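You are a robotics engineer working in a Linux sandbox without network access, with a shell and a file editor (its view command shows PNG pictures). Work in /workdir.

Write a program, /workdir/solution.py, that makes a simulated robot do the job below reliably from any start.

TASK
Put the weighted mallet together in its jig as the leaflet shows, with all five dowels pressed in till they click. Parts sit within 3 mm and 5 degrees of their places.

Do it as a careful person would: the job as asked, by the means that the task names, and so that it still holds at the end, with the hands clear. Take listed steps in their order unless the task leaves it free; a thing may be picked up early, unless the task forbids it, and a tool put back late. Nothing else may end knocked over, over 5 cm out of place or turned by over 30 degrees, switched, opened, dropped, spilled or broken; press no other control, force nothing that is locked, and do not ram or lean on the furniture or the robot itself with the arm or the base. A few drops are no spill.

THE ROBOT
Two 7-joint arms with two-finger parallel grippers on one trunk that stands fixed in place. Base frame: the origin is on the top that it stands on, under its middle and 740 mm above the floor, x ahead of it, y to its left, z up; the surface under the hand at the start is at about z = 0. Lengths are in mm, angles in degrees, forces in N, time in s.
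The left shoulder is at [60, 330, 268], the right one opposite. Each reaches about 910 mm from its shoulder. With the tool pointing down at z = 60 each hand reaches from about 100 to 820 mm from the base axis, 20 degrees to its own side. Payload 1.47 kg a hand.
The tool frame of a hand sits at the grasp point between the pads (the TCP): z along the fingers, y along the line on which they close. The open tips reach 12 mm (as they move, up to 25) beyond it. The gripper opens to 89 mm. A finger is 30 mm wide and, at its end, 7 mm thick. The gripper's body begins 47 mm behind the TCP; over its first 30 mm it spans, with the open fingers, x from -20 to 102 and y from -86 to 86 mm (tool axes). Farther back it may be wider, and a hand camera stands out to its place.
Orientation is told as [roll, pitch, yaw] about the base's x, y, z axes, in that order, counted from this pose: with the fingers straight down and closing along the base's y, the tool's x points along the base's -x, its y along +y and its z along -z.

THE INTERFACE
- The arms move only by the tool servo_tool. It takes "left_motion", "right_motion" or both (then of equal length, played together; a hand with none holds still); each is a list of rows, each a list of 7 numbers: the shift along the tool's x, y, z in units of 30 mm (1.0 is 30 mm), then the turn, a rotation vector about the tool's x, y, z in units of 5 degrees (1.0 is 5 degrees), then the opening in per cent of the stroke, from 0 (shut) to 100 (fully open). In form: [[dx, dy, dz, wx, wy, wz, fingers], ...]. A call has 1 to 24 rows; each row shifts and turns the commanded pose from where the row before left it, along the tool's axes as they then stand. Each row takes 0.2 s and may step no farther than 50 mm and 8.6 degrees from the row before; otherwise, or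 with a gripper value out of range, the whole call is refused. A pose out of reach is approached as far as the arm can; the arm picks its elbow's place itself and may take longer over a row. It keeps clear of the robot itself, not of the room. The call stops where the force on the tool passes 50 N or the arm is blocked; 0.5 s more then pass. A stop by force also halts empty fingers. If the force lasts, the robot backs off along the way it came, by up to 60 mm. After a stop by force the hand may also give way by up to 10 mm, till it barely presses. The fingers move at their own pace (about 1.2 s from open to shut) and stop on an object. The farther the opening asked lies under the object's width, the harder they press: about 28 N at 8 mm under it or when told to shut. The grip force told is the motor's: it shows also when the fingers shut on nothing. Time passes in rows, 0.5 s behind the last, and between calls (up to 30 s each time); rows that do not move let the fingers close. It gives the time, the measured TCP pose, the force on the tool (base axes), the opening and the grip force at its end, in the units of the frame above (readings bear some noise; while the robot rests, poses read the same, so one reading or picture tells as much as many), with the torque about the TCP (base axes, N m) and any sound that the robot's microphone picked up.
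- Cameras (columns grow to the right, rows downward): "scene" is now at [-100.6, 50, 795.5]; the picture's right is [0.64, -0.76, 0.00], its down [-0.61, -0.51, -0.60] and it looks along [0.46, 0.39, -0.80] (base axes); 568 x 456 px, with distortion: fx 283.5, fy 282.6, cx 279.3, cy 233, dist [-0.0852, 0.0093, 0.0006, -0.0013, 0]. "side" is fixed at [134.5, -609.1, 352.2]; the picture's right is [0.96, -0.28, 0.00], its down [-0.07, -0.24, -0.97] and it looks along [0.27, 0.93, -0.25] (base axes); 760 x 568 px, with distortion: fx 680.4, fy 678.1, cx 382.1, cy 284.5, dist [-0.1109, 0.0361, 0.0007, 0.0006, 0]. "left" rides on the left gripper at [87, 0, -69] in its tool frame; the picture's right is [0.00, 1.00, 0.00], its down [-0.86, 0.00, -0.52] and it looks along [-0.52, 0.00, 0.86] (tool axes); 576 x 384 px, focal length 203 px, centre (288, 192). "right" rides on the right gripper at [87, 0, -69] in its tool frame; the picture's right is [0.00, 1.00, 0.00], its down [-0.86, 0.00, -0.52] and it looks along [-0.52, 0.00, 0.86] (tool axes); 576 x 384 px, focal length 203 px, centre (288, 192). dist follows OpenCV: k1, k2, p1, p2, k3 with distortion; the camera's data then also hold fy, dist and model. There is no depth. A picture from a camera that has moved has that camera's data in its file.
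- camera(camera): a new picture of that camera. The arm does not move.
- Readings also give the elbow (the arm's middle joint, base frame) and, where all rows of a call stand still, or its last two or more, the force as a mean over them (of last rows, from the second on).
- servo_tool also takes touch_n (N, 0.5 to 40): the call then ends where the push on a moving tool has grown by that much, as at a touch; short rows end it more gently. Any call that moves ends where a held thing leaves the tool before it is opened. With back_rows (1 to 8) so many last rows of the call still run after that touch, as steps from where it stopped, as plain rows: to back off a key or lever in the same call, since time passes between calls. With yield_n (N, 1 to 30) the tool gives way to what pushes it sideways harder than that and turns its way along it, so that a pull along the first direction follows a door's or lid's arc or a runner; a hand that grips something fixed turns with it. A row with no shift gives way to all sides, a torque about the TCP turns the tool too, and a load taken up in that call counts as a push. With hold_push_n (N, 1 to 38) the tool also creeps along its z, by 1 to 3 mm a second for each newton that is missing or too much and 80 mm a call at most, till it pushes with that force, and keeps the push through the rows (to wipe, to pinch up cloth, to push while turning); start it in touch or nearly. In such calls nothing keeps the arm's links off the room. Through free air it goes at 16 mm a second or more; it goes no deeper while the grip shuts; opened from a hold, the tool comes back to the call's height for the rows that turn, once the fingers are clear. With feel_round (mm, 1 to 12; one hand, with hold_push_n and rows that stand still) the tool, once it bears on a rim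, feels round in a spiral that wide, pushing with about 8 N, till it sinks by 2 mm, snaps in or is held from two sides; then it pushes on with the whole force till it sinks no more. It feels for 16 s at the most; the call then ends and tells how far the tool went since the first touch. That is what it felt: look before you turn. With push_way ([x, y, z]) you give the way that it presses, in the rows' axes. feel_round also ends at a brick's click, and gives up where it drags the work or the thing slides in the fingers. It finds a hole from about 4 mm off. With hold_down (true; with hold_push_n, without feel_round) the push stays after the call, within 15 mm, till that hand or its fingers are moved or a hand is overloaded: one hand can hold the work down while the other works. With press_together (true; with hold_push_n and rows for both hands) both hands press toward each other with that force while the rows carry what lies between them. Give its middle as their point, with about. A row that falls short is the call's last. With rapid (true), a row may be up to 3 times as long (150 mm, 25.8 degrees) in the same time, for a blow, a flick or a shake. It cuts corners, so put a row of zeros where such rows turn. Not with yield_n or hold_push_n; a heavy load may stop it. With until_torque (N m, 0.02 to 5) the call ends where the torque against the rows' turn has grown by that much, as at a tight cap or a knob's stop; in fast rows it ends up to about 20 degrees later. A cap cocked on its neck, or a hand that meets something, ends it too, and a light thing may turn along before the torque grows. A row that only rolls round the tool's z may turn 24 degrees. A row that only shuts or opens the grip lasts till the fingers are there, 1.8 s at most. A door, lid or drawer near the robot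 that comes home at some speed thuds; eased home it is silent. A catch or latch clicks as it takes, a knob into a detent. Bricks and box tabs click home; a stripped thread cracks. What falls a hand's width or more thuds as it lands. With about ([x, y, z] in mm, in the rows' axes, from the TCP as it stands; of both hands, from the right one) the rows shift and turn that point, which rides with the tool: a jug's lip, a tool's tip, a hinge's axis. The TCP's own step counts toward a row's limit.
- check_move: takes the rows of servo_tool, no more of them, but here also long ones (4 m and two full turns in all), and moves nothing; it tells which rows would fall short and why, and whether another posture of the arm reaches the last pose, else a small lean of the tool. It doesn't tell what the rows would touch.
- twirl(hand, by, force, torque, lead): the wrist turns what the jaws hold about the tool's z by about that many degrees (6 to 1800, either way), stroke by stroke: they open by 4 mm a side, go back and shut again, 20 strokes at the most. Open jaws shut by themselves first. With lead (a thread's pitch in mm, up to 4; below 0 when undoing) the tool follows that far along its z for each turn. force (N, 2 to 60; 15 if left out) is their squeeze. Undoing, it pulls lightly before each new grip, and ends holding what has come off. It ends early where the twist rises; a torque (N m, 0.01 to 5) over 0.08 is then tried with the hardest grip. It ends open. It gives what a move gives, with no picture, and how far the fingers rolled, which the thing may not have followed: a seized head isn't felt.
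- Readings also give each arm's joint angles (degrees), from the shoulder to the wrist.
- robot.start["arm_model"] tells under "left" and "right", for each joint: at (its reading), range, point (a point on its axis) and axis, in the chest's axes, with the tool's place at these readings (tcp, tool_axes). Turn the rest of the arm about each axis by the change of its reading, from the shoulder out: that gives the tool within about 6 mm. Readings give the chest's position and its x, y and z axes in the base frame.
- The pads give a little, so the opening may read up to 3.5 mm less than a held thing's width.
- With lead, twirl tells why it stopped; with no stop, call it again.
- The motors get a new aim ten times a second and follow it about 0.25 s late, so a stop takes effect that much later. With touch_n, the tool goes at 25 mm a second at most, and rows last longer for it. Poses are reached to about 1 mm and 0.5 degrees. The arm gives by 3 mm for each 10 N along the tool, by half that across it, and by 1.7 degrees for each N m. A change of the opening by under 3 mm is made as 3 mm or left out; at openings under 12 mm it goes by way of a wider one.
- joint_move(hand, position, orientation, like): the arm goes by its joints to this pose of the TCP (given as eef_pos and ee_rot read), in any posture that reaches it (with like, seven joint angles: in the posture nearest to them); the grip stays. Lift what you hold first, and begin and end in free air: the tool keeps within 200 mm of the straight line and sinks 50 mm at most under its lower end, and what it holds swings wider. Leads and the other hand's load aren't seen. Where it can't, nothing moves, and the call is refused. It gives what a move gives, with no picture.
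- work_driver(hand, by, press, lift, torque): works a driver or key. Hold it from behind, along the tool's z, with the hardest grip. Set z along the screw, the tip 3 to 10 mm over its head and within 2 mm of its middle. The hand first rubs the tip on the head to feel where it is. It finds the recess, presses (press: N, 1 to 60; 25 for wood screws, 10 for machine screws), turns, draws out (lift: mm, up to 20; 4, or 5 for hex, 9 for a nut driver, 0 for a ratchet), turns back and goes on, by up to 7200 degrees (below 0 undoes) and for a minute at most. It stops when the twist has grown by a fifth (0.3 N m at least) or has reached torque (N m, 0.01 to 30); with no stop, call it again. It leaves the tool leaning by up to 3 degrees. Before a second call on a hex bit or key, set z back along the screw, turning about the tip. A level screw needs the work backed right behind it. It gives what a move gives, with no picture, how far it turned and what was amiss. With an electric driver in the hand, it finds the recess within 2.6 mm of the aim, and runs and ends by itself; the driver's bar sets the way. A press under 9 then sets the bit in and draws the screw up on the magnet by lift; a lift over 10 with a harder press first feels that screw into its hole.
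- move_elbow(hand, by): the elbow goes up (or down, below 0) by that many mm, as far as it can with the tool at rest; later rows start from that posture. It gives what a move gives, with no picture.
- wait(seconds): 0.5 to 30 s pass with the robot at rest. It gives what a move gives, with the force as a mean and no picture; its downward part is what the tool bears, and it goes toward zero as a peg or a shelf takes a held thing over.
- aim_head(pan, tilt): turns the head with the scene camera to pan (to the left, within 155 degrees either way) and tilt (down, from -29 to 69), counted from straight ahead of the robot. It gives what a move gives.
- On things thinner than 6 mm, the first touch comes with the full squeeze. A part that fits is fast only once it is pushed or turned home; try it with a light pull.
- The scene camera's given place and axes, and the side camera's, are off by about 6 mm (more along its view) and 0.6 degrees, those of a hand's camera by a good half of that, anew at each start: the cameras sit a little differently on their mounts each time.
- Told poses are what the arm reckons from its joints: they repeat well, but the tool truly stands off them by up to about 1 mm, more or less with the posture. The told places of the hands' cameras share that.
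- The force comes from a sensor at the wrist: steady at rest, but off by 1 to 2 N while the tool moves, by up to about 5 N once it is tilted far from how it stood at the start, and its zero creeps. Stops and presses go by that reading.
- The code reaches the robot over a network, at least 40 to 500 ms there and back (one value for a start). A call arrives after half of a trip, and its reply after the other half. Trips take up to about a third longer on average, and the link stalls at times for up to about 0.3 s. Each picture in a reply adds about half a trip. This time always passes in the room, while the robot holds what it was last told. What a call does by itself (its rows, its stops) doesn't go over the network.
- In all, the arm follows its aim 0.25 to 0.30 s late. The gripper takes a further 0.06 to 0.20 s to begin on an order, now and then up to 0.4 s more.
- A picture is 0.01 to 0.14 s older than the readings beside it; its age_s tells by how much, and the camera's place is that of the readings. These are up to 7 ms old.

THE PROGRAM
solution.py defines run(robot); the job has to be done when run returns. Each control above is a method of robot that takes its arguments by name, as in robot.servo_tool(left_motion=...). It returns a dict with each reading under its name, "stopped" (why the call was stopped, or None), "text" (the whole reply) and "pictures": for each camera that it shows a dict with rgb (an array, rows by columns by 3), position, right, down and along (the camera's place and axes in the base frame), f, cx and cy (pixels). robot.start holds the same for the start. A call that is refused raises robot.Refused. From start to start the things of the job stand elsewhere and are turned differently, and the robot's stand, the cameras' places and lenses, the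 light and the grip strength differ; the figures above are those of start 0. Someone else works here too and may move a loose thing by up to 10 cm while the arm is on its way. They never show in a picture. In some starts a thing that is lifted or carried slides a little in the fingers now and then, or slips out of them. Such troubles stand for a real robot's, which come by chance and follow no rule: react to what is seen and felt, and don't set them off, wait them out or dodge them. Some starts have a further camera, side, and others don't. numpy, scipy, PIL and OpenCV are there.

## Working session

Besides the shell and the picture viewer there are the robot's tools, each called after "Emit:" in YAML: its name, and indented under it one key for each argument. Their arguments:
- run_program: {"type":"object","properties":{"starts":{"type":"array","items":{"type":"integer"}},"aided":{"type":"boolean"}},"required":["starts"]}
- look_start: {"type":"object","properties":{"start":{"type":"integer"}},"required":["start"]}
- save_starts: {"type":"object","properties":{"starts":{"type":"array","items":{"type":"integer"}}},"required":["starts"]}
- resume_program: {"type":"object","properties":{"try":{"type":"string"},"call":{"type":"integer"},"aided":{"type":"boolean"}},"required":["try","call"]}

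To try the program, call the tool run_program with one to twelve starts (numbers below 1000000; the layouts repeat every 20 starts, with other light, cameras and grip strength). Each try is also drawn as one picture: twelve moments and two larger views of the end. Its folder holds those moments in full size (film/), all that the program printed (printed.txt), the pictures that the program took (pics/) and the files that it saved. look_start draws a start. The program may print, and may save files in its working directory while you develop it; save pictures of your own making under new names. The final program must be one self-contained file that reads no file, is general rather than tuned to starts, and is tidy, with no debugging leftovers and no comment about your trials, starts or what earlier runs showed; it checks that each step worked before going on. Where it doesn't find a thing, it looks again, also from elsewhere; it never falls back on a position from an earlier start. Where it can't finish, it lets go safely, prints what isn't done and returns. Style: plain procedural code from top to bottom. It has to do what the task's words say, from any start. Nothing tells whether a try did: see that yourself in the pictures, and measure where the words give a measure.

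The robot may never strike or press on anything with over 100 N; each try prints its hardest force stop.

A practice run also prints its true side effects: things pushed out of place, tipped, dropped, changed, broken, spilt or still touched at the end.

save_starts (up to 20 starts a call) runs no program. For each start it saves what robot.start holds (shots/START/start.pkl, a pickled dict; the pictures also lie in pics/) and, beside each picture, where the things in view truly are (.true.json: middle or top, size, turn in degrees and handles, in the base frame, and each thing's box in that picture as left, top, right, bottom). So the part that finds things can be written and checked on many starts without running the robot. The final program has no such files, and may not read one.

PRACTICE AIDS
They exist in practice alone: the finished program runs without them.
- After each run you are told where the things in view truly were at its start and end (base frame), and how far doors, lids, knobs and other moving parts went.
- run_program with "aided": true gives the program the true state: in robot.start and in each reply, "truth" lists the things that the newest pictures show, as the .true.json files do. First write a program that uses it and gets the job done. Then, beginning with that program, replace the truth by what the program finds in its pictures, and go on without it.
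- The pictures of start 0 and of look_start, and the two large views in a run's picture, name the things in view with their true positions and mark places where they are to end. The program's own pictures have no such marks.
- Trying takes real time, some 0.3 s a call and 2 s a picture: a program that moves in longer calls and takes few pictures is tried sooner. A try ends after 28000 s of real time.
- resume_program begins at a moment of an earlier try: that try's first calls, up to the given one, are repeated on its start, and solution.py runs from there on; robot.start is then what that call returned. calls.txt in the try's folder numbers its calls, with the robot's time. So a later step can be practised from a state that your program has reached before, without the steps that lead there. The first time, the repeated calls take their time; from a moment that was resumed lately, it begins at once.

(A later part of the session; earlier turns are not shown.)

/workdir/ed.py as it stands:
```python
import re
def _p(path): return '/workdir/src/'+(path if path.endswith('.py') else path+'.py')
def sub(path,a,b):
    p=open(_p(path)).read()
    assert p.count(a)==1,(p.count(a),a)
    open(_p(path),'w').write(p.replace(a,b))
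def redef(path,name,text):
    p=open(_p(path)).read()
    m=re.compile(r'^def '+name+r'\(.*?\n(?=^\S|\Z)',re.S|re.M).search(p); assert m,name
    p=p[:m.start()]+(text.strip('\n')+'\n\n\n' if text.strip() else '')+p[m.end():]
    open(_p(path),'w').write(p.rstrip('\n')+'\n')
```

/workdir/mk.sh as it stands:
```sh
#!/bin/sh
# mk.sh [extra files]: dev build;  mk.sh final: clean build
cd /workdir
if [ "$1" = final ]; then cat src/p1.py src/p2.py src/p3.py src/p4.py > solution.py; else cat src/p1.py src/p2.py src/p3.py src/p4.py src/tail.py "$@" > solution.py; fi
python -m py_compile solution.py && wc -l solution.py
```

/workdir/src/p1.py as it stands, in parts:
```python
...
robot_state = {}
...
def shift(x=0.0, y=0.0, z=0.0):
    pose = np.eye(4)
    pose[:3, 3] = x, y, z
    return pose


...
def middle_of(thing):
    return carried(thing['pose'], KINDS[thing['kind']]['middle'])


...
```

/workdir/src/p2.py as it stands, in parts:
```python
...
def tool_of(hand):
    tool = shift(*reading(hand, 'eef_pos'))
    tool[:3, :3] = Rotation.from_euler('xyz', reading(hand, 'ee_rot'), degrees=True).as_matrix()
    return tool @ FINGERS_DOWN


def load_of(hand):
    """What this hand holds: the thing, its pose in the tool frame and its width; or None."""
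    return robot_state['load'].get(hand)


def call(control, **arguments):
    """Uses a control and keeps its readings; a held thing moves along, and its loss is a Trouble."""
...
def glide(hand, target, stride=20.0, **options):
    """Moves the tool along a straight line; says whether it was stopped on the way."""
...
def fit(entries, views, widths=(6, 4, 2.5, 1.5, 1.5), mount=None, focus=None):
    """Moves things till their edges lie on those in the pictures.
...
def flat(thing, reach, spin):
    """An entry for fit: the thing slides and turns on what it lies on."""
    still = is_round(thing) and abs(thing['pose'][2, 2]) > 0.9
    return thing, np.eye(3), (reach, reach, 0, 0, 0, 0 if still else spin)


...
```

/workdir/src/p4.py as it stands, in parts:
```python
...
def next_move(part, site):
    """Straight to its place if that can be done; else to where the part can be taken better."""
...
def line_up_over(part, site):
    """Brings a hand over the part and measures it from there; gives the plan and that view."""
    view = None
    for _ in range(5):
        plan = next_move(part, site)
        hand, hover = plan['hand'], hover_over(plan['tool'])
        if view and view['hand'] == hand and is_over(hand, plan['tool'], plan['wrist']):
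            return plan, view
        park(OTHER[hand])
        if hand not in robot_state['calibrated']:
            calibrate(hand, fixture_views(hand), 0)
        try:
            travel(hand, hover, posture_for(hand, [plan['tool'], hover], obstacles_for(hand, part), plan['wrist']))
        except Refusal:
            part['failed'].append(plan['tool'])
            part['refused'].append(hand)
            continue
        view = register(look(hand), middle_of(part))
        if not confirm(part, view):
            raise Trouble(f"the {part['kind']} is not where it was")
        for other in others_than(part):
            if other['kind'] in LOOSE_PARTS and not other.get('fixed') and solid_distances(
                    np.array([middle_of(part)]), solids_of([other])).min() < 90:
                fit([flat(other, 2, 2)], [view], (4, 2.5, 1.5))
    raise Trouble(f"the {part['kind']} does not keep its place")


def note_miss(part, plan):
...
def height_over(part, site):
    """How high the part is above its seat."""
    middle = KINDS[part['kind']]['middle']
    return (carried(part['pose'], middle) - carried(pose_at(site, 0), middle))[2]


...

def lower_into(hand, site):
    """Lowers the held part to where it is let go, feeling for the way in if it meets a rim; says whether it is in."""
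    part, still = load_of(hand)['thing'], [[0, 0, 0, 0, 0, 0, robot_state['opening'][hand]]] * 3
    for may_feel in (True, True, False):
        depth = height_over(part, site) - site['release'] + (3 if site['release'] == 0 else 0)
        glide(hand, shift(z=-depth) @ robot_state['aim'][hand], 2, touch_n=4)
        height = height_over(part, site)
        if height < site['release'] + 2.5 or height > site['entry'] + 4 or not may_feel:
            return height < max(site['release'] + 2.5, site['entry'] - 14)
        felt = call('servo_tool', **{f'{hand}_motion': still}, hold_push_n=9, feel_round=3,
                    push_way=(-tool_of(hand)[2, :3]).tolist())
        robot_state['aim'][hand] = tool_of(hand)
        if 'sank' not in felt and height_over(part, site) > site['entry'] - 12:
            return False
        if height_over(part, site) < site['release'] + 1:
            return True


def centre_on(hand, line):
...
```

```bash
cd /workdir && cat src/p3.py
```

```text
# ---------------------------------------------------------------- Finding things

def overlap(thing):
    """How deep the thing would stick in the table or in what else is known to be there; below 0 if it floats."""
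    points = carried(thing['pose'], KINDS[thing['kind']]['skin'])
    points = np.vstack([points, (points + middle_of(thing)) / 2, middle_of(thing)])
    return -clearances(points, blockers_of(thing)).min()


def plausibility(thing):
    """Nothing for a thing that would stick in another, and less than 1 for one that rests on nothing known."""
    depth = overlap(thing)
    return 0.0 if depth > (3.5 if is_round(thing) else 6) else 0.7 if depth < -3.5 else 1.0


def score_of(thing, views):
    edges, colour = support(thing, views)
    return edges * min(KINDS[thing['kind']].get('vivid', 1.0), colour / 0.5)


def best_of(finds):
    return max([(0.0, None)] + finds, key=lambda find: find[0])


def lying_level(kind, guesses, views):
    """Scores and measured poses of a thing that rests on something level, from guesses at them."""
    finds = []
    for _, pose in guesses:
        thing = dict(kind=kind, pose=pose)
        if -4 < overlap(thing) < 9:
            fit([flat(thing, 5, 5)], views)
            finds.append((score_of(thing, views) * plausibility(thing), thing['pose']))
    return finds


def finds_on(kind, views, ground, reach):
    """Scores and poses at which a thing of this kind stands on the ground plane."""
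    return lying_level(kind, search(kind, views, ground, shift(), reach), views)


def straight_edges(views, plane, reach, length, spin, count):
    """Scores and poses of straight lines along the plane's y, beyond which it gets brighter along x."""
    steps, total = 0, 1e-6
    for _, hues, weight, _ in plan_view(views, plane, reach, 3.0):
        slope = cv2.Sobel(cv2.GaussianBlur(hues[..., 2], (0, 0), 1.0), cv2.CV_32F, 0, 1) / 8
        steps, total = steps + weight * np.tanh(slope / 0.03), total + weight
    along = np.arange(-length / 2 - 45, length / 2 + 46, 3.0)
    pattern = np.c_[0 * along, along], np.where(np.abs(along) <= length / 2, 1.0, -0.5)
    matches = best_matches(steps / total, pattern, np.arange(-spin, spin + 0.1, 1.0), 3.0, 1.0, count)
    return [(score, plane @ pose) for score, pose in matches if score > 0.35]


def jig_pose():
    return all_of('jig')[0]['pose']


def align(fixtures, views, reach):
    """Fits the place on its hand of the camera that took these views, and within reach that of the fixtures."""
    entries = [flat(thing, reach, reach / 3) for thing in fixtures]
    for widths in ((12, 9, 6, 4), (4, 2.5, 1.5, 1.5)) if views else ():
        fit(entries, views, widths, mount=(3, 3, 5, 0.4, 0.4, 0.4))


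def find_fixture(kind, views):
    """Finds the jig or the rack anew, allowing for cameras that sit a little off; gives how sure the find is."""
    earlier, mounts, finds = all_of(kind), robot_state['mount'], []
    things[:] = others_than(*earlier)
    for _, pose in finds_on(kind, views, shift(400, 150), 400):
        thing, robot_state['mount'] = dict(kind=kind, pose=pose), dict(mounts)
        for hand, reach in (('left', 5), ('right', 0)):
            align([thing], [view for view in views if view['hand'] == hand], reach)
        finds.append((score_of(thing, views), thing['pose']))
    robot_state['mount'] = mounts
    score, pose = best_of(finds)
    things.extend([dict(kind=kind, pose=pose, fixed=True)] if score else earlier)
    return score


def find_room(views):
    """Finds the wall on the jig's left and the leaflets that lean behind it."""
    things[:] = others_than(*all_of('wall'), *all_of('leaflet'))
    for _, pose in straight_edges(views, jig_pose() @ shift(0, 450) @ turn(z=-90), 249, 400, 2, 1):
        things.append(dict(kind='wall', pose=shift(y=pose[1, 3])))
    for _, pose in straight_edges(views, jig_pose() @ shift(100, -250), 600, 420, 9, 20):
        apart = all(np.linalg.norm(pose[:3, 3] - other['pose'][:3, 3]) > 430 for other in all_of('leaflet'))
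        if apart and 60 < carried(inverse(jig_pose()), pose[:3, 3])[0] < 200:
            things.append(dict(kind='leaflet', pose=pose @ turn(y=LEAFLET_LEAN)))


def look_at(hand, point, distance, heading):
    """Takes the open hand to where its camera sees this point, and looks. Gives a list of one view, or of none."""
    solids, outline = surroundings(hand), hand_points(STROKE)
    bearing = heading_of(np.subtract(point[:2], SHOULDERS[hand][:2]))
    options, refusals = itertools.product((0, -15, 15, -30, 30, -45), (0, 30, -30, 60, -60), (0, 50, 100)), 0
    for lean, swing, farther in sorted(options, key=lambda option: np.abs(option) @ (2, 1, 0.7)):
        tool = (shift(*point) @ turn(z=bearing) @ turn(y=lean) @ shift(z=distance + farther)
                @ pointing_down(heading + swing - bearing))
        points = carried(tool, outline)
        if refusals < 3 and points[:, 2].min() > CARRY_HEIGHT and clearances(points, solids).min() > 25:
            posture = posture_for(hand, [tool], solids, 0)
            if posture is not None:
                try:
                    travel(hand, tool, posture)
                    return [look(hand)]
                except Refusal:
                    refusals += 1
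    return []


def looks_round(hand, point, distance, headings=(70, 0, -70)):
    return [view for heading in headings for view in look_at(hand, point, distance, heading)]


def overview(twist=0.0, more=()):
    """Views of the table all round the jig."""
    places = [(-260, -240, 70), (-90, -260, 90), (70, -250, 100), (0, 230, 0), (-250, 200, 0), *more]
    return [view for x, y, heading in places
            for view in look_at('left', carried(jig_pose(), (x, y, 0)), 230, heading + twist)]


def fixture_views(hand, twist=0):
    """Views of the jig and the rack from three sides."""
    views = looks_round(hand, carried(jig_pose(), (-70, -60, 0)), 170, np.add((90, 0, -90), twist))
    if not views:
        raise Trouble('the jig cannot be looked at')
    return views


def calibrate(hand, views, reach):
    """Measures where the camera sits on the hand, by these views of the fixtures."""
    align(all_of('jig') + all_of('rack'), views, reach)
    robot_state['calibrated'].add(hand)


def register(view, focus):
    """Corrects the view's tool pose by what it shows of the fixed things round this point.

    The work has some play in its jig, so where it is near it has the last word.
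    """
    hand = view['hand']
    mount, fixed = robot_state['mount'][hand], [thing for thing in others_than() if thing.get('fixed')]
    work = [thing for thing in fixed if thing['kind'] not in FIXTURES and np.linalg.norm(middle_of(thing) - focus) < 110]
    for marks, reach, spin in ((fixed, 0.6, 0.1), (work, 1.0, 0.05)):
        if marks:
            fit([flat(thing, 0, 0) for thing in marks], [view], (3, 2, 1.5), (reach,) * 3 + (spin,) * 3, focus)
    view['tool'] = camera_of(view) @ inverse(mount)
    robot_state['mount'][hand] = mount
    return view


def survey_from_afar():
    """Finds the jig and the room roughly, with the hands high up; gives the views."""
    views = [view_from(hand, robot_state['robot'].start['pictures'][hand]) for hand in SHOULDERS]
    for way in ((0, 0, 0), (-60, -40, 70), (-40, -60, 30), (0, 120, 0)):
        if any(way):
            glide('left', shift(*way) @ robot_state['aim']['left'])
            views.append(look('left'))
        if find_fixture('jig', views) > PLAIN:
            break
    if not all_of('jig'):
        raise Trouble('the jig was not found')
    find_room(views)
    return views


def survey_fixtures():
    """Finds the jig again from close by, and the rack of dowels; gives the views."""
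    for twist, least in ((0, PLAIN), (-25, PLAIN), (25, CERTAIN)):
        views = fixture_views('left', twist)
        if find_fixture('jig', views) > least:
            align(all_of('jig'), views, 5)
            if find_fixture('rack', views) > least:
                calibrate('left', views, 5)
                return views
    raise Trouble('the jig and the rack were not found')


def survey():
    """Finds the fixtures, the room and the loose parts."""
    far_views = survey_from_afar()
    park('right')
    views = survey_fixtures()
    things.extend(dict(kind='dowel', pose=all_of('rack')[0]['pose'] @ shift(x, y, 4)) for x, y in RACK_HOLES)
    views += overview()
    find_room(views + far_views[1:2])
    middle = jig_pose() @ shift(-90, -30)
    for kind in LOOSE_PARTS:
        score, pose = best_of(finds_on(kind, with_known_edges(views), middle, 430))
        things.append(dict(kind=kind, pose=pose if score > SURE else middle, lost=score <= SURE, unseen=score <= SURE))
        if score > SURE:
            robot_state['spots'].append(middle_of(things[-1]) * (1, 1, 0))
    robot_state['first views'] = with_known_edges(views)


def confirm(part, view):
    """Measures a part where it is thought to be, or finds it on the table close by; says whether it was seen."""
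    x, y, _ = middle_of(part)
    part['lost'] = True
    views = with_known_edges([view])
    finds = finds_on(part['kind'], views, shift(x, y), 130) if tilt_of(part['pose']) < 45 else []
    for widths in ((6, 4, 2.5, 1.5, 1.5), (2.5, 1.5, 1.5)):
        again = dict(kind=part['kind'], pose=part['pose'])
        fit([flat(again, 3, 3)], views, widths)
        finds.append((max(score_of(again, views), 0.7 * support(again, views)[0]) + 0.04, again['pose']))
    score, pose = best_of(finds)
    if score > SURE:
        part.update(pose=pose, lost=False, plain=score > PLAIN)
    return not part['lost']


def stances_of(kind):
    """The ways in which a part may lie on something level."""
    if 'radius' in KINDS[kind]:
        return [shift(), turn(y=90)]
    return [shift()] + {'block': [turn(x=90), turn(y=90)], 'handle': [turn(x=90)]}.get(kind, [turn(y=90)])


def dropped(kind, pose):
    """This pose, at the lowest height at which the part sticks in nothing."""
    thing = dict(kind=kind, pose=pose)
    thing['pose'] = shift(z=-foot_of(thing)) @ pose
    while overlap(thing) > 1 and foot_of(thing) < 80:
        thing['pose'] = shift(z=2) @ thing['pose']
    return thing['pose']


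def leaning(kind, pose, views):
    """The score and pose of a part near this level pose that may lean in any way."""
    thing, finds = dict(kind=kind, pose=pose), []
    middle = middle_of(thing)
    views = sorted(views, key=lambda view: np.linalg.norm(camera_of(view)[:3, 3] - middle))[:4]
    frame = shift(*middle) @ turn(z=heading_of(min(pose[:3, :3].T, key=lambda axis: abs(axis[2]))))
    leans = [(0, 0)] + [lean for angle in (14, -14, 30, -30) for lean in ((0, angle), (angle, 0))]
    for start in [pose] + [dropped(kind, frame @ turn(*lean) @ inverse(frame) @ pose) for lean in leans]:
        thing['pose'] = start
        axes, spin = (start[:3, :3], 0) if is_round(thing) else (np.eye(3), 10)
        for widths in ((10, 7, 5, 3), (3, 2, 1.5)):
            fit([(thing, axes, (6, 6, 6, 10, 10, spin))], views, widths)
        finds.append((score_of(thing, views) * plausibility(thing) - 0.06, thing['pose']))
    return max(finds, key=lambda find: find[0])


def seated(kind, site, views):
    """The score and pose of a part as it may sit in its place, all the way down or not."""
    finds = []
    for height in np.arange(0, site['entry'] + 4, 4):
        thing = dict(kind=kind, pose=pose_at(site, height))
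        fit([(thing, np.eye(3), (0.6, 0.6, 1.5, 0.4, 0.4, 0 if is_round(thing) else 0.6))], views, (3, 2, 1.5, 1.5))
        finds.append((score_of(thing, views) - 0.03 * (height > 0), thing['pose']))
    return max(finds, key=lambda find: find[0])


def apart(kind, finds, count):
    """The best few of these finds that lie in different places."""
    kept, middle = [], KINDS[kind]['middle']
    for score, pose in sorted(finds, key=lambda find: -find[0]):
        if all(np.linalg.norm((carried(pose, middle) - carried(other, middle))[:2]) > 15 for _, other in kept):
            kept.append((score, pose))
    return kept[:count]


def doubt(part):
    """Has the part looked for anew; unless it was plainly seen, a find at this place will count for less."""
    part['lost'] = True
    if not part.get('plain'):
        part['doubted'].append(middle_of(part))


def credit(part, score, pose):
    """What is left of a find's score if it looks like what was there all along, or has failed before."""
    found = dict(kind=part['kind'], pose=pose)
    if not part.get('unseen'):
        score -= max(0.0, score_of(found, robot_state['first views']) - 0.08)
    return score * 0.6 ** sum(np.linalg.norm(middle_of(found) - place) < 15 for place in part['doubted'])


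def finds_anyhow(part, views, centre, reach, sites):
    """The likeliest scores and poses of a part within reach of the centre: in a site, level on something, or leaning."""
    kind, marked, tops = part['kind'], with_known_edges(views), {0}
    for thing in others_than():
        if 'hue' in KINDS[thing['kind']] and solid_distances(np.array([centre]), solids_of([thing])).min() < reach + 70:
            tops.add(round(carried(thing['pose'], (0, 0, KINDS[thing['kind']]['boxes'][0][5]))[2] / 2) * 2)
    finds = [seated(kind, site, views if kind == 'weight' else marked) for site in sites
             if np.linalg.norm(site['frame'][:2, 3] - centre[:2]) < reach + 20]
    for stance in stances_of(kind):
        guesses = [guess for top in tops for guess in search(kind, marked, shift(*centre[:2], top), stance, reach, 6)]
        finds += lying_level(kind, guesses, marked) + [leaning(kind, pose, marked) for _, pose in apart(kind, guesses, 2)]
    return apart(kind, [(credit(part, score, pose), pose) for score, pose in apart(kind, finds, 8)], 2)


def seek(part, sites):
    """Finds a part that is not where it was thought to be, however it has come to lie."""
    centre, finds = middle_of(part) * (1, 1, 0), []
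    views = looks_round('left', centre, 150) or [look('left')]
    for reach, least in ((150, CERTAIN), (430, SURE), (430, 0.7 * SURE)):
        if reach > 150:
            centre = carried(jig_pose(), (-90, -30, 0))
            views += overview(chance.uniform(-70, 20), [(-40, 0, 0), (-280, -30, 0)])
        for score, pose in finds_anyhow(part, views, centre, reach, sites):
            if score > SURE / 2 and best_of(finds)[0] < CERTAIN:
                middle = carried(pose, KINDS[part['kind']]['middle'])
                close = looks_round('left', middle, 115)
                views += close
                finds += finds_anyhow(part, close or views, middle, 24, sites)
        score, pose = best_of(finds)
        if score > least:
            part.update(pose=pose, lost=False, unseen=False, plain=False)
            return
    raise Trouble(f"the {part['kind']} was not found")
```

```bash
cd /workdir && cat > /tmp/e1.py <<'EOF'
from ed import *
redef('p4', 'lower_into', '''def lower_into(hand, site):
    """Lowers the held part to where it is let go, feeling for the way in if it meets a rim; says whether it is in."""
    part, still = load_of(hand)['thing'], [[0, 0, 0, 0, 0, 0, robot_state['opening'][hand]]] * 3
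    deep_enough = max(site['release'] + 2.5, site['entry'] - 13)
    for may_feel in (True, True, False):
        depth = height_over(part, site) - site['release'] + (3 if site['release'] == 0 else 0)
        glide(hand, shift(z=-depth) @ robot_state['aim'][hand], 2, touch_n=4)
        height = height_over(part, site)
        if height < site['release'] + 2.5 or height > site['entry'] + 4 or not may_feel:
            return height < deep_enough
        felt = call('servo_tool', **{f'{hand}_motion': still}, hold_push_n=9, feel_round=3,
                    push_way=(-tool_of(hand)[2, :3]).tolist())
        robot_state['aim'][hand] = tool_of(hand)
        if 'sank' not in felt and height > site['entry'] - 4 and height_over(part, site) > deep_enough:
            return False
        if height_over(part, site) < site['release'] + 1:
            return True
''')
sub('p4', '''    view = None
    for _ in range(5):
        plan = next_move(part, site)
''', '''    view = None
    for attempt in range(5):
        plan, expected = next_move(part, site), middle_of(part)
''')
sub('p4', '''                fit([flat(other, 2, 2)], [view], (4, 2.5, 1.5))
    raise Trouble''', '''                fit([flat(other, 2, 2)], [view], (4, 2.5, 1.5))
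        if attempt >= 2 and np.linalg.norm(middle_of(part) - expected) < 3:
            return dict(plan, tool=shift(*middle_of(part) - expected) @ plan['tool']), view
    raise Trouble''')
EOF
PYTHONPATH=. python /tmp/e1.py && grep -n "def line_up_over" -A 30 src/p4.py && cat src/p2.py | sed -n 1,230p
```

```text
230:def line_up_over(part, site):
231-    """Brings a hand over the part and measures it from there; gives the plan and that view."""
232-    view = None
233-    for attempt in range(5):
234-        plan, expected = next_move(part, site), middle_of(part)
235-        hand, hover = plan['hand'], hover_over(plan['tool'])
236-        if view and view['hand'] == hand and is_over(hand, plan['tool'], plan['wrist']):
237-            return plan, view
238-        park(OTHER[hand])
239-        if hand not in robot_state['calibrated']:
240-            calibrate(hand, fixture_views(hand), 0)
241-        try:
242-            travel(hand, hover, posture_for(hand, [plan['tool'], hover], obstacles_for(hand, part), plan['wrist']))
243-        except Refusal:
244-            part['failed'].append(plan['tool'])
245-            part['refused'].append(hand)
246-            continue
247-        view = register(look(hand), middle_of(part))
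248-        if not confirm(part, view):
249-            raise Trouble(f"the {part['kind']} is not where it was")
250-        for other in others_than(part):
251-            if other['kind'] in LOOSE_PARTS and not other.get('fixed') and solid_distances(
252-                    np.array([middle_of(part)]), solids_of([other])).min() < 90:
253-                fit([flat(other, 2, 2)], [view], (4, 2.5, 1.5))
254-        if attempt >= 2 and np.linalg.norm(middle_of(part) - expected) < 3:
255-            return dict(plan, tool=shift(*middle_of(part) - expected) @ plan['tool']), view
256-    raise Trouble(f"the {part['kind']} does not keep its place")
257-
258-
259-def note_miss(part, plan):
260-    """Keeps a hold from being tried again; after every third miss the part is looked for anew."""


# ---------------------------------------------------------------- Moving

def reading(hand, name):
    return np.array(robot_state['reading'][f'{hand}_{name}'], float)


def joints_of(hand):
    return reading(hand, 'joint angles')


def gap_of(hand):
    return float(reading(hand, 'finger_gap'))


def tool_of(hand):
    tool = shift(*reading(hand, 'eef_pos'))
    tool[:3, :3] = Rotation.from_euler('xyz', reading(hand, 'ee_rot'), degrees=True).as_matrix()
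    return tool @ FINGERS_DOWN


def load_of(hand):
    """What this hand holds: the thing, its pose in the tool frame and its width; or None."""
    return robot_state['load'].get(hand)


def call(control, **arguments):
    """Uses a control and keeps its readings; a held thing moves along, and its loss is a Trouble."""
    robot = robot_state['robot']
    try:
        reply = getattr(robot, control)(**arguments)
    except robot.Refused as refusal:
        raise Refusal(f'{control} was refused: {refusal}') from None
    robot_state['reading'] = reply
    robot_state['clicks'] += any(sound in str(reply.get('heard')) for sound in ('snap', 'click'))
    stopped = reply['stopped'] or ''
    for hand, load in list(robot_state['load'].items()):
        thing = load['thing']
        thing['pose'] = tool_of(hand) @ load['grip']
        if 'left the tool' in stopped or abs(gap_of(hand) - load['width']) > 4:
            del robot_state['load'][hand]
            thing['lost'] = True
            robot_state['aim'][hand] = tool_of(hand)
            raise Trouble(f"the {thing['kind']} slipped out of the fingers")
    return stopped


def glide(hand, target, stride=20.0, **options):
    """Moves the tool along a straight line; says whether it was stopped on the way."""
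    start = robot_state['aim'][hand]
    way, rotation = target[:3, 3] - start[:3, 3], turn_between(start, target)
    count = max(1, math.ceil(np.linalg.norm(way) / stride), math.ceil(np.linalg.norm(rotation) / 5))
    rows = [[*(way @ (start @ turn(*rotation * i / count))[:3, :3] / count / 30), *(rotation / count / 5),
             robot_state['opening'][hand]] for i in range(count)]
    robot_state['aim'][hand] = target
    for first in range(0, count, 24):
        stopped = call('servo_tool', **{f'{hand}_motion': np.array(rows[first:first + 24]).tolist()}, **options)
        if stopped:
            aim = tool_of(hand)
            if "row's line" in stopped:
                share = (aim[:3, 3] - start[:3, 3]) @ way / (way @ way + 1e-9)
                aim = shift(*way * share) @ start @ turn(*rotation * np.clip(share, 0, 1))
            robot_state['aim'][hand] = aim
            return True
    return False


def set_gap(hand, gap):
    robot_state['opening'][hand] = float(np.clip(100 * gap / STROKE, 0, 100))
    glide(hand, robot_state['aim'][hand])


def outline_of(hand):
    """Points on the hand and on what it holds, in the tool frame."""
    points, load = hand_points(gap_of(hand)), load_of(hand)
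    return np.vstack([points, carried(load['grip'], KINDS[load['thing']['kind']]['skin'])]) if load else points


def surroundings(hand):
    """The solids of all that is not held, and of the other arm."""
    held = [load['thing'] for load in robot_state['load'].values()]
    return solids_of(others_than(*held) + arm_bodies(OTHER[hand], joints_of(OTHER[hand])))


def parking_for(hand):
    """A pose and a posture that are out of the other arm's way."""
    side = 1 if hand == 'left' else -1
    for x, y in ((320, 420), (340, 330), (330, 260)):
        target = shift(x, side * y, 320) @ turn(z=-35 * side) @ FINGERS_DOWN
        posture = posture_for(hand, [target], solids_of(others_than()), 0)
        if posture is not None:
            return target, posture
    return tool_of(hand), joints_of(hand)


def obstacles_for(hand, part):
    """The solids of all but this part, and of the other arm once it is parked.

    The robot keeps its hands well off its columns, so these count as wider with each try at the part that has failed.
    """
    wide = KINDS['column']['radius'] + 12 * min(3, len(part.get('failed', [])))
    berths = [dict(column, boxes=[(-wide, wide, -wide, wide, 60, 200)], radius=wide) for column in all_of('column')]
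    return solids_of(others_than(part) + berths + arm_bodies(OTHER[hand], parking_for(OTHER[hand])[1]))


def raised(tool, outline, height=CARRY_HEIGHT):
    """This pose, lifted till the lowest point of the outline is at least at that height."""
    return shift(z=max(0.0, height - carried(tool, outline)[:, 2].min())) @ tool


def rise(hand, height=CARRY_HEIGHT):
    aim = robot_state['aim'][hand]
    target = raised(aim, outline_of(hand), height)
    if target[2, 3] > aim[2, 3] + 2 and glide(hand, target):
        raise Trouble('the hand was stopped on its way up')


def room_left(hand, joints, outline, solids, backdrop):
    """Clearances on the way: of the arm, of the hand with its load, and of either from the wall and the leaflets."""
    tool, centres, radii = arm_balls(hand, joints)
    points = carried(tool, outline)
    free = min(clearances(points, solids_near(solids, tool[:3, 3], 330)).min(), points[:, 2].min() - CLUTTER_HEIGHT)
    wide = min(clearances(points, backdrop).min(), (clearances(centres[4:], backdrop) - radii[4:]).min())
    return np.array([arm_clearance(hand, joints, solids), free, wide])


def route(hand, goal):
    """Joint angles to pass through, so that the arm gets to the goal clear of everything."""
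    start, outline, solids = joints_of(hand), outline_of(hand), surroundings(hand)
    backdrop = solids_of(all_of('wall') + all_of('leaflet'))
    ends = [(joints, room_left(hand, joints, outline, solids, backdrop) - 3) for joints in (start, goal)]

    def free(joints):
        near_ends = [room + np.array([0, 0, 0.6]) * np.abs(joints - end)[:6].max() for end, room in ends]
        return (room_left(hand, joints, outline, solids, backdrop) >= np.min([TRAVEL_ROOM, *near_ends], axis=0)).all()

    def clear(a, b):
        shares = np.linspace(0, 1, int(np.abs(b - a).max() / 2.5) + 3)[1:-1]
        return all(free(a + (b - a) * share) for share in chance.permutation(shares))

    if clear(start, goal):
        return [goal]
    nodes = [start, goal]
    for spread in np.linspace(0.1, 1.5, 400):
        node = start + (goal - start) * chance.uniform(-0.1, 1.1) + chance.normal(0, spread, 7) * (25, 20, 25, 20, 20, 20, 0)
        if load_of(hand) and not keeps_side(node, side_of(start)):
            continue
        if (within_limits(hand, node) and forward(hand, node)[0][2, 2] < -0.4
                and (room_left(hand, node, outline, solids, backdrop) >= np.add(TRAVEL_ROOM, 4)).all()):
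            nodes.append(node)
    nodes = np.array(nodes)
    lengths = np.linalg.norm((nodes[:, None] - nodes[None]) * (1, 1.5, 1, 1, 0.6, 0.6, 0.3), axis=2) + 25
    checked = set()
    for _ in range(600):
        before = dijkstra(lengths, indices=1, return_predecessors=True)[1]
        if before[0] < 0:
            break
        path = [0]
        while path[-1] != 1:
            path.append(before[path[-1]])
        for a, b in zip(path, path[1:]):
            if (a, b) not in checked and not clear(nodes[a], nodes[b]):
                lengths[a, b] = lengths[b, a] = np.inf
                break
            checked.add((a, b))
        else:
            return list(nodes[path[1:]])
    raise Refusal('there is no free way for the arm')


def swing(hand, joints, tool):
    """Moves by the joints, in pieces so short that the robot makes no detours of its own."""
    start = joints_of(hand)
    count = math.ceil(np.abs((joints - start) / (50, 35, 50, 35, 60, 40, 120)).max() + 1e-6)
    for like in np.linspace(start, joints, count + 1)[1:]:
        pose = tool if np.allclose(like, joints) else forward(hand, like)[0]
        angles = Rotation.from_matrix((pose @ FINGERS_DOWN)[:3, :3]).as_euler('xyz', degrees=True)
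        stopped = call('joint_move', hand=hand, position=pose[:3, 3].tolist(), orientation=angles.tolist(),
                       like=like.tolist())
        robot_state['aim'][hand] = tool_of(hand) if stopped else pose
        if stopped:
            raise Trouble(f'the arm was stopped on its way: {stopped}')


def travel(hand, target, posture):
    """Takes the tool to a pose in free air."""
    if posture is None:
        raise Refusal('a place is out of reach')
    rise(hand)
    for joints in route(hand, posture)[:-1]:
        swing(hand, joints, forward(hand, joints)[0])
    swing(hand, posture, target)


def park(hand):
    target, posture = parking_for(hand)
    if np.linalg.norm(tool_of(hand)[:3, 3] - target[:3, 3]) > 5:
        travel(hand, target, posture)


def push_down(hand, lowest, force, at_rest):
    """Pushes straight down until a click, that height of the TCP or that force over the one at rest.

    Under load the arm also gives way sideways, which would tilt and wedge the work, so
    the aim is led against that, step by step.
    """
    line, clicks = tool_of(hand), robot_state['clicks']
    for _ in range(25):
        aim, now, push = robot_state['aim'][hand], tool_of(hand)[:3, 3], reading(hand, 'contact_force') - at_rest
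        if now[2] <= lowest or push[2] > force or robot_state['clicks'] > clicks:
            break
        lead = (aim[:3, 3] - now + 0.12 * push)[:2] * (1 + 3 / max(push[2], 6))
        if glide(hand, shift(*line[:2, 3] + np.clip(lead, -9, 9) - aim[:2, 3], -1.5) @ aim):
            break
    glide(hand, shift(z=tool_of(hand)[2, 3] - line[2, 3]) @ line)


# ---------------------------------------------------------------- Seeing

NOMINAL_MOUNT = shift(86.7, 0, -69.5) @ turn(y=-31.14) @ turn(z=90)


def hues_of(rgb):
    """log(red / green), log(green / blue) and the log of the brightness at each pixel."""
    logs = np.log(cv2.GaussianBlur(rgb, (0, 0), 1.0) + 6)
    return np.dstack([logs[..., 0] - logs[..., 1], logs[..., 1] - logs[..., 2], logs.mean(2)])


def grey_of(hues):
```

```bash
cd /workdir && cp -r src bak/src_h && ./mk.sh final && cp solution.py bak/final_h.py && python -m pyflakes solution.py 2>&1 | head; awk 'length > 130' solution.py | wc -l; grep -n "open(\|pickle\|truth\|imwrite\|#" solution.py | grep -v "^[0-9]*:# ---" | head -20; sed -n 230,480p src/p2.py
```

```text
1728 solution.py
python3.13: No module named pyflakes
0
23:# A thing's frame lies in its underside and is turned as the thing sits in the jig.
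24:# boxes: x0, x1, y0, y1, z0, z1; holes: x, y, radius, in the top of the first box;
25:# pocket: half its width and length, and its floor; period: the turn that leaves the thing the same;
26:# turns: how a fixture may stand; hold: the x at which it is best held; eased: how much its edges are taken off;
27:# hue: log(red / green) and log(green / blue) against the table's, and their spreads;
28:# vivid: how much more a find counts if it has this telling hue.
55:# The leaflet's steps: the part, its x and y in the jig, and the heights of its underside
56:# when seated, where it first meets the work, and where the fingers let it go.
def grey_of(hues):
    """The hue that this camera gives the grey table."""
    pixels = hues[:220].reshape(-1, 3)
    pixels = pixels[pixels[:, 2] > np.percentile(pixels[:, 2], 15), :2]
    grey = np.array([0.04, 0.0])
    for reach in (0.2, 0.12, 0.07, 0.05):
        near = np.linalg.norm(pixels - grey, axis=1) < reach
        grey = np.median(pixels[near], axis=0) if near.any() else grey
    return np.r_[grey, 0].astype(np.float32)


def view_from(hand, picture):
    rgb = np.asarray(picture['rgb'], np.float32)
    hues = hues_of(rgb)
    red, green, blue = cv2.split(cv2.GaussianBlur(rgb, (0, 0), 1.0))
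    shades = np.dstack([cv2.GaussianBlur(rgb.mean(2), (0, 0), 0.65), 1.3 * (red - green), 1.3 * (green - blue)])
    grey = robot_state['grey'].setdefault(hand, grey_of(hues))
    return dict(hand=hand, tool=tool_of(hand), gap=gap_of(hand), shades=shades, hues=hues - grey,
                focal=picture['f'], centre=np.array([picture['cx'], picture['cy']]) - 0.5)


def look(hand):
    call('wait', seconds=0.5)
    return view_from(hand, robot_state['robot'].camera(camera=hand)['pictures'][hand])


def camera_of(view):
    return view['tool'] @ robot_state['mount'][view['hand']]


def project(view, points):
    """The pixels of these points, and their depths."""
    local = carried(inverse(camera_of(view)), points)
    depth = np.maximum(local[..., 2], 1.0)
    return local[..., :2] / depth[..., None] * view['focal'] + view['centre'], depth


def sample(image, pixels, interpolation=cv2.INTER_LINEAR):
    pixels = np.clip(pixels, -10, 1000).astype(np.float32)
    return cv2.remap(image, pixels[..., 0], pixels[..., 1], interpolation, borderMode=cv2.BORDER_REPLICATE)


def open_pixels(view):
    """1 where the picture shows neither its own border nor the gripper, else 0."""
    mask = np.zeros(view['shades'].shape[:2], np.float32)
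    mask[4:-4, 4:-4] = 1
    for box in finger_boxes(view['gap']) + [(-40, 24, -56, 56, -75, -47)]:
        corners = box_corners(box)
        corners[:, 2] = np.maximum(corners[:, 2], -75)
        pixels = project(view, carried(view['tool'], corners))[0]
        cv2.fillConvexPoly(mask, cv2.convexHull(np.round(pixels).astype(np.int32)), 0)
    return mask


def in_sight(view, points, blockers):
    """Which of the points are in the picture and hidden neither by the gripper nor by these solids."""
    if not len(points):
        return np.zeros(0, bool)
    frames, halves, _ = blockers
    eye = camera_of(view)[:3, 3]
    starts = (points + 2.5 * unit(eye - points)) @ frames[:, :3, :3].transpose(0, 2, 1) + frames[:, None, :3, 3]
    ways = (frames[:, :3, :3] @ eye + frames[:, :3, 3])[:, None] - starts
    ways = np.where(np.abs(ways) < 1e-9, 1e-9, ways)
    a, b = (halves[:, None] - starts) / ways, (-halves[:, None] - starts) / ways
    hidden = (np.maximum(np.minimum(a, b).max(2), 0) < np.minimum(np.maximum(a, b).min(2), 1)).any(0)
    pixels, depth = project(view, points)
    return ~hidden & (depth > 30) & (sample(open_pixels(view), pixels[None])[0] > 0.99)


def edges_facing(kind, pose, eye):
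    """The places and directions of the edges that show from this point: outlines and sharp creases."""
    edges = KINDS[kind]['edges']
    toward = unit(carried(inverse(pose), eye) - edges[:, :3])
    a, b = (toward * edges[:, 6:9]).sum(1), (toward * edges[:, 9:12]).sum(1)
    sharp = (edges[:, 6:9] * edges[:, 9:12]).sum(1) < 0.3
    more, less = np.maximum(a, b), np.minimum(a, b)
    shown = np.where(sharp, (more > 0.12) & ((less < 0.02) | (less > 0.12)), (more > 1e-3) & (less <= 1e-3))
    return carried(pose, edges[shown, :3]), edges[shown, 3:6] @ pose[:3, :3].T


def trace_edges(thing, view, width, blockers):
    """Looks for the thing's edges up to width pixels from where they should be.

    Gives the points in sight, their normals in the picture, the offsets found and how clear they are.
    """
    points, directions = edges_facing(thing['kind'], thing['pose'], camera_of(view)[:3, 3])
    seen = in_sight(view, points, blockers)
    if not seen.any():
        return np.zeros((0, 3)), np.zeros((0, 2)), np.zeros(0), np.zeros(0)
    points, directions = points[seen], directions[seen]
    pixels = project(view, points)[0]
    along = unit(project(view, points + 0.1 * directions)[0] - pixels)
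    normals = along[:, ::-1] * (1, -1)
    steps = np.arange(-width - 1, width + 1.01, 0.5)
    lines = pixels[:, None] + steps[None, :, None] * normals[:, None]
    left, middle, right = (sample(view['shades'], lines + side * along[:, None], cv2.INTER_CUBIC) for side in (-1, 0, 1))
    mean = (left + middle + right) / 3
    across = np.linalg.norm(mean[:, 2:] - mean[:, :-2], axis=2)
    lengthwise = np.linalg.norm(right - left, axis=2)[:, 2:-2] / 2
    before, at, after, steps = across[:, :-2], across[:, 1:-1], across[:, 2:], steps[2:-2]
    clear = at ** 2 / (at ** 2 + 4 * lengthwise ** 2 + 9) * ((at >= before) & (at > after))
    rows, best = np.arange(len(points)), (clear * at ** 0.3 * np.exp(-0.5 * (steps / width) ** 2)).argmax(1)
    before, at, after = before[rows, best], at[rows, best], after[rows, best]
    offsets = steps[best] + np.clip(0.25 * (before - after) / np.minimum(before - 2 * at + after, -1e-6), -0.3, 0.3)
    return points, normals, offsets, clear[rows, best]


def blockers_of(thing):
    return solids_near(solids_of(others_than(thing)), middle_of(thing), 300)


def fit(entries, views, widths=(6, 4, 2.5, 1.5, 1.5), mount=None, focus=None):
    """Moves things till their edges lie on those in the pictures.

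    Each entry is a thing, the axes in which it may move, and how far it is likely to be off along and
    about them. With mount (six such figures) the camera's place on the hand is fitted too.
    With a focus, the edges near that point count most.
    """
    slack = np.concatenate([entry[2] for entry in entries] + [mount or (0,) * 6]) * np.tile(
        np.r_[1, 1, 1, np.radians([1, 1, 1])], len(entries) + 1)
    moved = np.zeros(len(slack))
    blockers = [blockers_of(entry[0]) for entry in entries]
    for width in widths:
        rows, offsets, weights = [], [], []
        for (number, (thing, axes, _)), view in itertools.product(enumerate(entries), views):
            points, normals, found, clear = trace_edges(thing, view, width, blockers[number])
            camera = camera_of(view)
            local = carried(inverse(camera), points)
            slope = np.c_[normals, -(normals * local[:, :2]).sum(1) / local[:, 2]] * view['focal'] / local[:, 2:]
            in_world = slope @ camera[:3, :3].T
            block = np.zeros((len(points), len(slack)))
            block[:, 6 * number:6 * number + 6] = np.c_[in_world @ axes, np.cross(points - middle_of(thing), in_world) @ axes]
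            block[:, -6:] = -np.c_[slope, np.cross(local, slope)]
            rows.append(block * slack)
            offsets.append(found)
            near = 1 / (1 + ((points - focus) ** 2).sum(1) / 60 ** 2) if focus is not None else 1
            weights.append(near * clear ** 2)
        rows, offsets, weights = np.vstack(rows), np.concatenate(offsets), np.concatenate(weights)
        step = np.zeros(len(slack))
        for scale in (1.0, 0.5, 0.3, 0.3):
            robust = 2 * weights / (1 + ((offsets - rows @ step) / (scale * width)) ** 2)
            step = np.linalg.solve(rows.T @ (rows * robust[:, None]) + np.eye(len(slack)), rows.T @ (robust * offsets) - moved)
        moved += step
        step = (step * slack).reshape(-1, 6)
        for (thing, axes, _), change in zip(entries, step):
            middle = middle_of(thing)
            thing['pose'] = (shift(*middle + axes @ change[:3]) @ turn(*np.degrees(axes @ change[3:]))
                             @ shift(*-middle) @ thing['pose'])
        if mount:
            hand = views[0]['hand']
            robot_state['mount'][hand] = robot_state['mount'][hand] @ shift(*step[-1, :3]) @ turn(*np.degrees(step[-1, 3:]))


def flat(thing, reach, spin):
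    """An entry for fit: the thing slides and turns on what it lies on."""
    still = is_round(thing) and abs(thing['pose'][2, 2]) > 0.9
    return thing, np.eye(3), (reach, reach, 0, 0, 0, 0 if still else spin)


def likeness(kind, hues):
    u, v, spread_u, spread_v = KINDS[kind]['hue']
    return np.exp(-0.5 * (((hues[..., 0] - u) / spread_u) ** 2 + ((hues[..., 1] - v) / spread_v) ** 2))


def with_known_edges(views):
    """The views, each with a mask of the edges that the known things account for."""
    marked = []
    for view in views:
        mask = np.zeros(view['shades'].shape[:2], np.uint8)
        for thing in others_than():
            if 'edges' in KINDS[thing['kind']]:
                points, directions = edges_facing(thing['kind'], thing['pose'], camera_of(view)[:3, 3])
                seen = in_sight(view, points, blockers_of(thing))
                ends = project(view, np.stack([points - 2.5 * directions, points + 2.5 * directions], 1)[seen])[0]
                cv2.polylines(mask, list(np.round(ends).astype(np.int32)), False, 1, 4)
        marked.append(dict(view, known=mask.astype(np.float32)))
    return marked


def support(thing, views):
    """How well the pictures bear the thing out, by its edges and by its colour: each from 0 to 1."""
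    blockers, middle = blockers_of(thing), middle_of(thing)
    edges, colours = np.array([0.0, 1e-9]), np.array([0.0, 1e-9])
    for view in views:
        weight = (200 / np.linalg.norm(camera_of(view)[:3, 3] - middle)) ** 3
        points, _, offsets, clear = trace_edges(thing, view, 2, blockers)
        if len(points):
            new = 1 - sample(view['known'], project(view, points)[0][None])[0] if 'known' in view else np.ones(len(points))
            edges += weight * np.array([(new * clear * np.exp(-0.5 * (offsets / 0.9) ** 2)).sum(), (0.4 + 0.6 * new).sum() + 3])
            inner = np.vstack([points + unit(middle - points) * depth for depth in (3, 6)])
            hues = sample(view['hues'], project(view, inner)[0][None])[0]
            well_lit = np.interp(hues[:, 2], (2.4, 3.3, 5.1, 5.4), (0.04, 1, 1, 0.04))
            colours += weight * np.array([well_lit @ likeness(thing['kind'], hues), well_lit.sum()])
    return edges[0] / edges[1], colours[0] / colours[1]


def plan_view(views, plane, reach, pitch):
    """For each view: its shades and hues on a square of this plane, how much each cell counts and which are new."""
    ticks = np.arange(-reach, reach + pitch, pitch)
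    grid = np.dstack([*np.meshgrid(ticks, ticks, indexing='ij'), np.zeros((len(ticks),) * 2)])
    points = carried(plane, grid)
    for view in views:
        pixels, depth = project(view, points)
        toward = camera_of(view)[:3, 3] - points
        distance = np.linalg.norm(toward, axis=2)
        weight = (sample(open_pixels(view), pixels) > 0.99) * (depth > 30) * (
            200 * np.maximum(toward @ plane[:3, 2], 0) / distance ** 2) ** 2
        weight = cv2.erode(weight.astype(np.float32), np.ones((5, 5), np.uint8))
        new = 1 - sample(view['known'], pixels) if 'known' in view else 1
        yield sample(view['shades'], pixels), sample(view['hues'], pixels), weight, new


def best_matches(field, pattern, spins, pitch, gain, count):
    """Slides and turns a pattern (x, y, value) over a field; gives scores with poses in the field's plane."""
    size = len(field)
    padded = fft.next_fast_len(size + int(np.abs(pattern[0]).max() * 1.1 / pitch))
    spectrum = fft.fft2(field.astype(np.complex64), (padded, padded))
    best, best_spin = np.full(field.shape, -1.0, np.float32), np.zeros(field.shape)
    for spin in spins:
        cells = np.round(pattern[0] @ turn(z=spin)[:2, :2].T / pitch).astype(int)
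        kernel = np.zeros((padded, padded), np.complex64)
        twist = np.exp(2j * math.radians(spin)) if np.iscomplexobj(pattern[1]) else 1
        np.add.at(kernel, (cells[:, 0], cells[:, 1]), pattern[1] * twist / len(cells))
        score = fft.ifft2(spectrum * np.conj(fft.fft2(kernel)))[:size, :size].real * gain
        best_spin[score > best] = spin
        best = np.maximum(best, score)
    peaks = np.argwhere(best == ndimage.maximum_filter(best, int(12 / pitch) * 2 + 1))
    peaks = peaks[np.argsort(-best[peaks[:, 0], peaks[:, 1]])[:count]]
    return [(best[i, j], shift((i - size // 2) * pitch, (j - size // 2) * pitch) @ turn(z=best_spin[i, j])) for i, j in peaks]


def search(kind, views, ground, stance, reach, count=4):
    """Scores and poses at which a thing of this kind, turned by stance, may rest on the ground plane."""
    spec = KINDS[kind]
    resting = resting_pose(kind, stance)
    points, directions = edges_facing(kind, resting, (0, 0, 1e6))
    height, size = np.median(points[:, 2]), np.linalg.norm(points[:, :2], axis=1).max()
    pitch = 1.5 if size < 50 else 2.0
    reach = pitch * math.ceil((reach + size) / pitch)
    edges, colour, total = 0, 0, 1e-6
    for shades, hues, weight, new in plan_view(views, ground @ shift(z=height), reach, pitch):
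        slopes = (cv2.Sobel(shades, cv2.CV_32F, 0, 1) + 1j * cv2.Sobel(shades, cv2.CV_32F, 1, 0)) / 8
        edges = edges + weight * new * (slopes ** 2).sum(2) / ((np.abs(slopes) ** 2).sum(2) + 25)
        colour, total = colour + weight * likeness(kind, hues), total + weight
    gain = np.sqrt(cv2.GaussianBlur(colour / total, (0, 0), min(size, 35) / 2 / pitch))
    normals = (directions[:, 1] - 1j * directions[:, 0]) ** 2
    turns = spec.get('turns', (0, 1 if 'radius' in spec and tilt_of(stance) < 1 else 180))
    spins = np.arange(*turns, min(8, 200 / size))
    matches = best_matches(edges / total, (points[:, :2], normals), spins, pitch, gain, count)
    flips = (0, 180) if kind == 'handle' else (0, 45, 90, 135) if kind == 'weight' and len(spins) > 1 else (0,)
    return [(score, ground @ pose @ turn(z=flip) @ resting) for score, pose in matches for flip in flips if score > 0.12]
```

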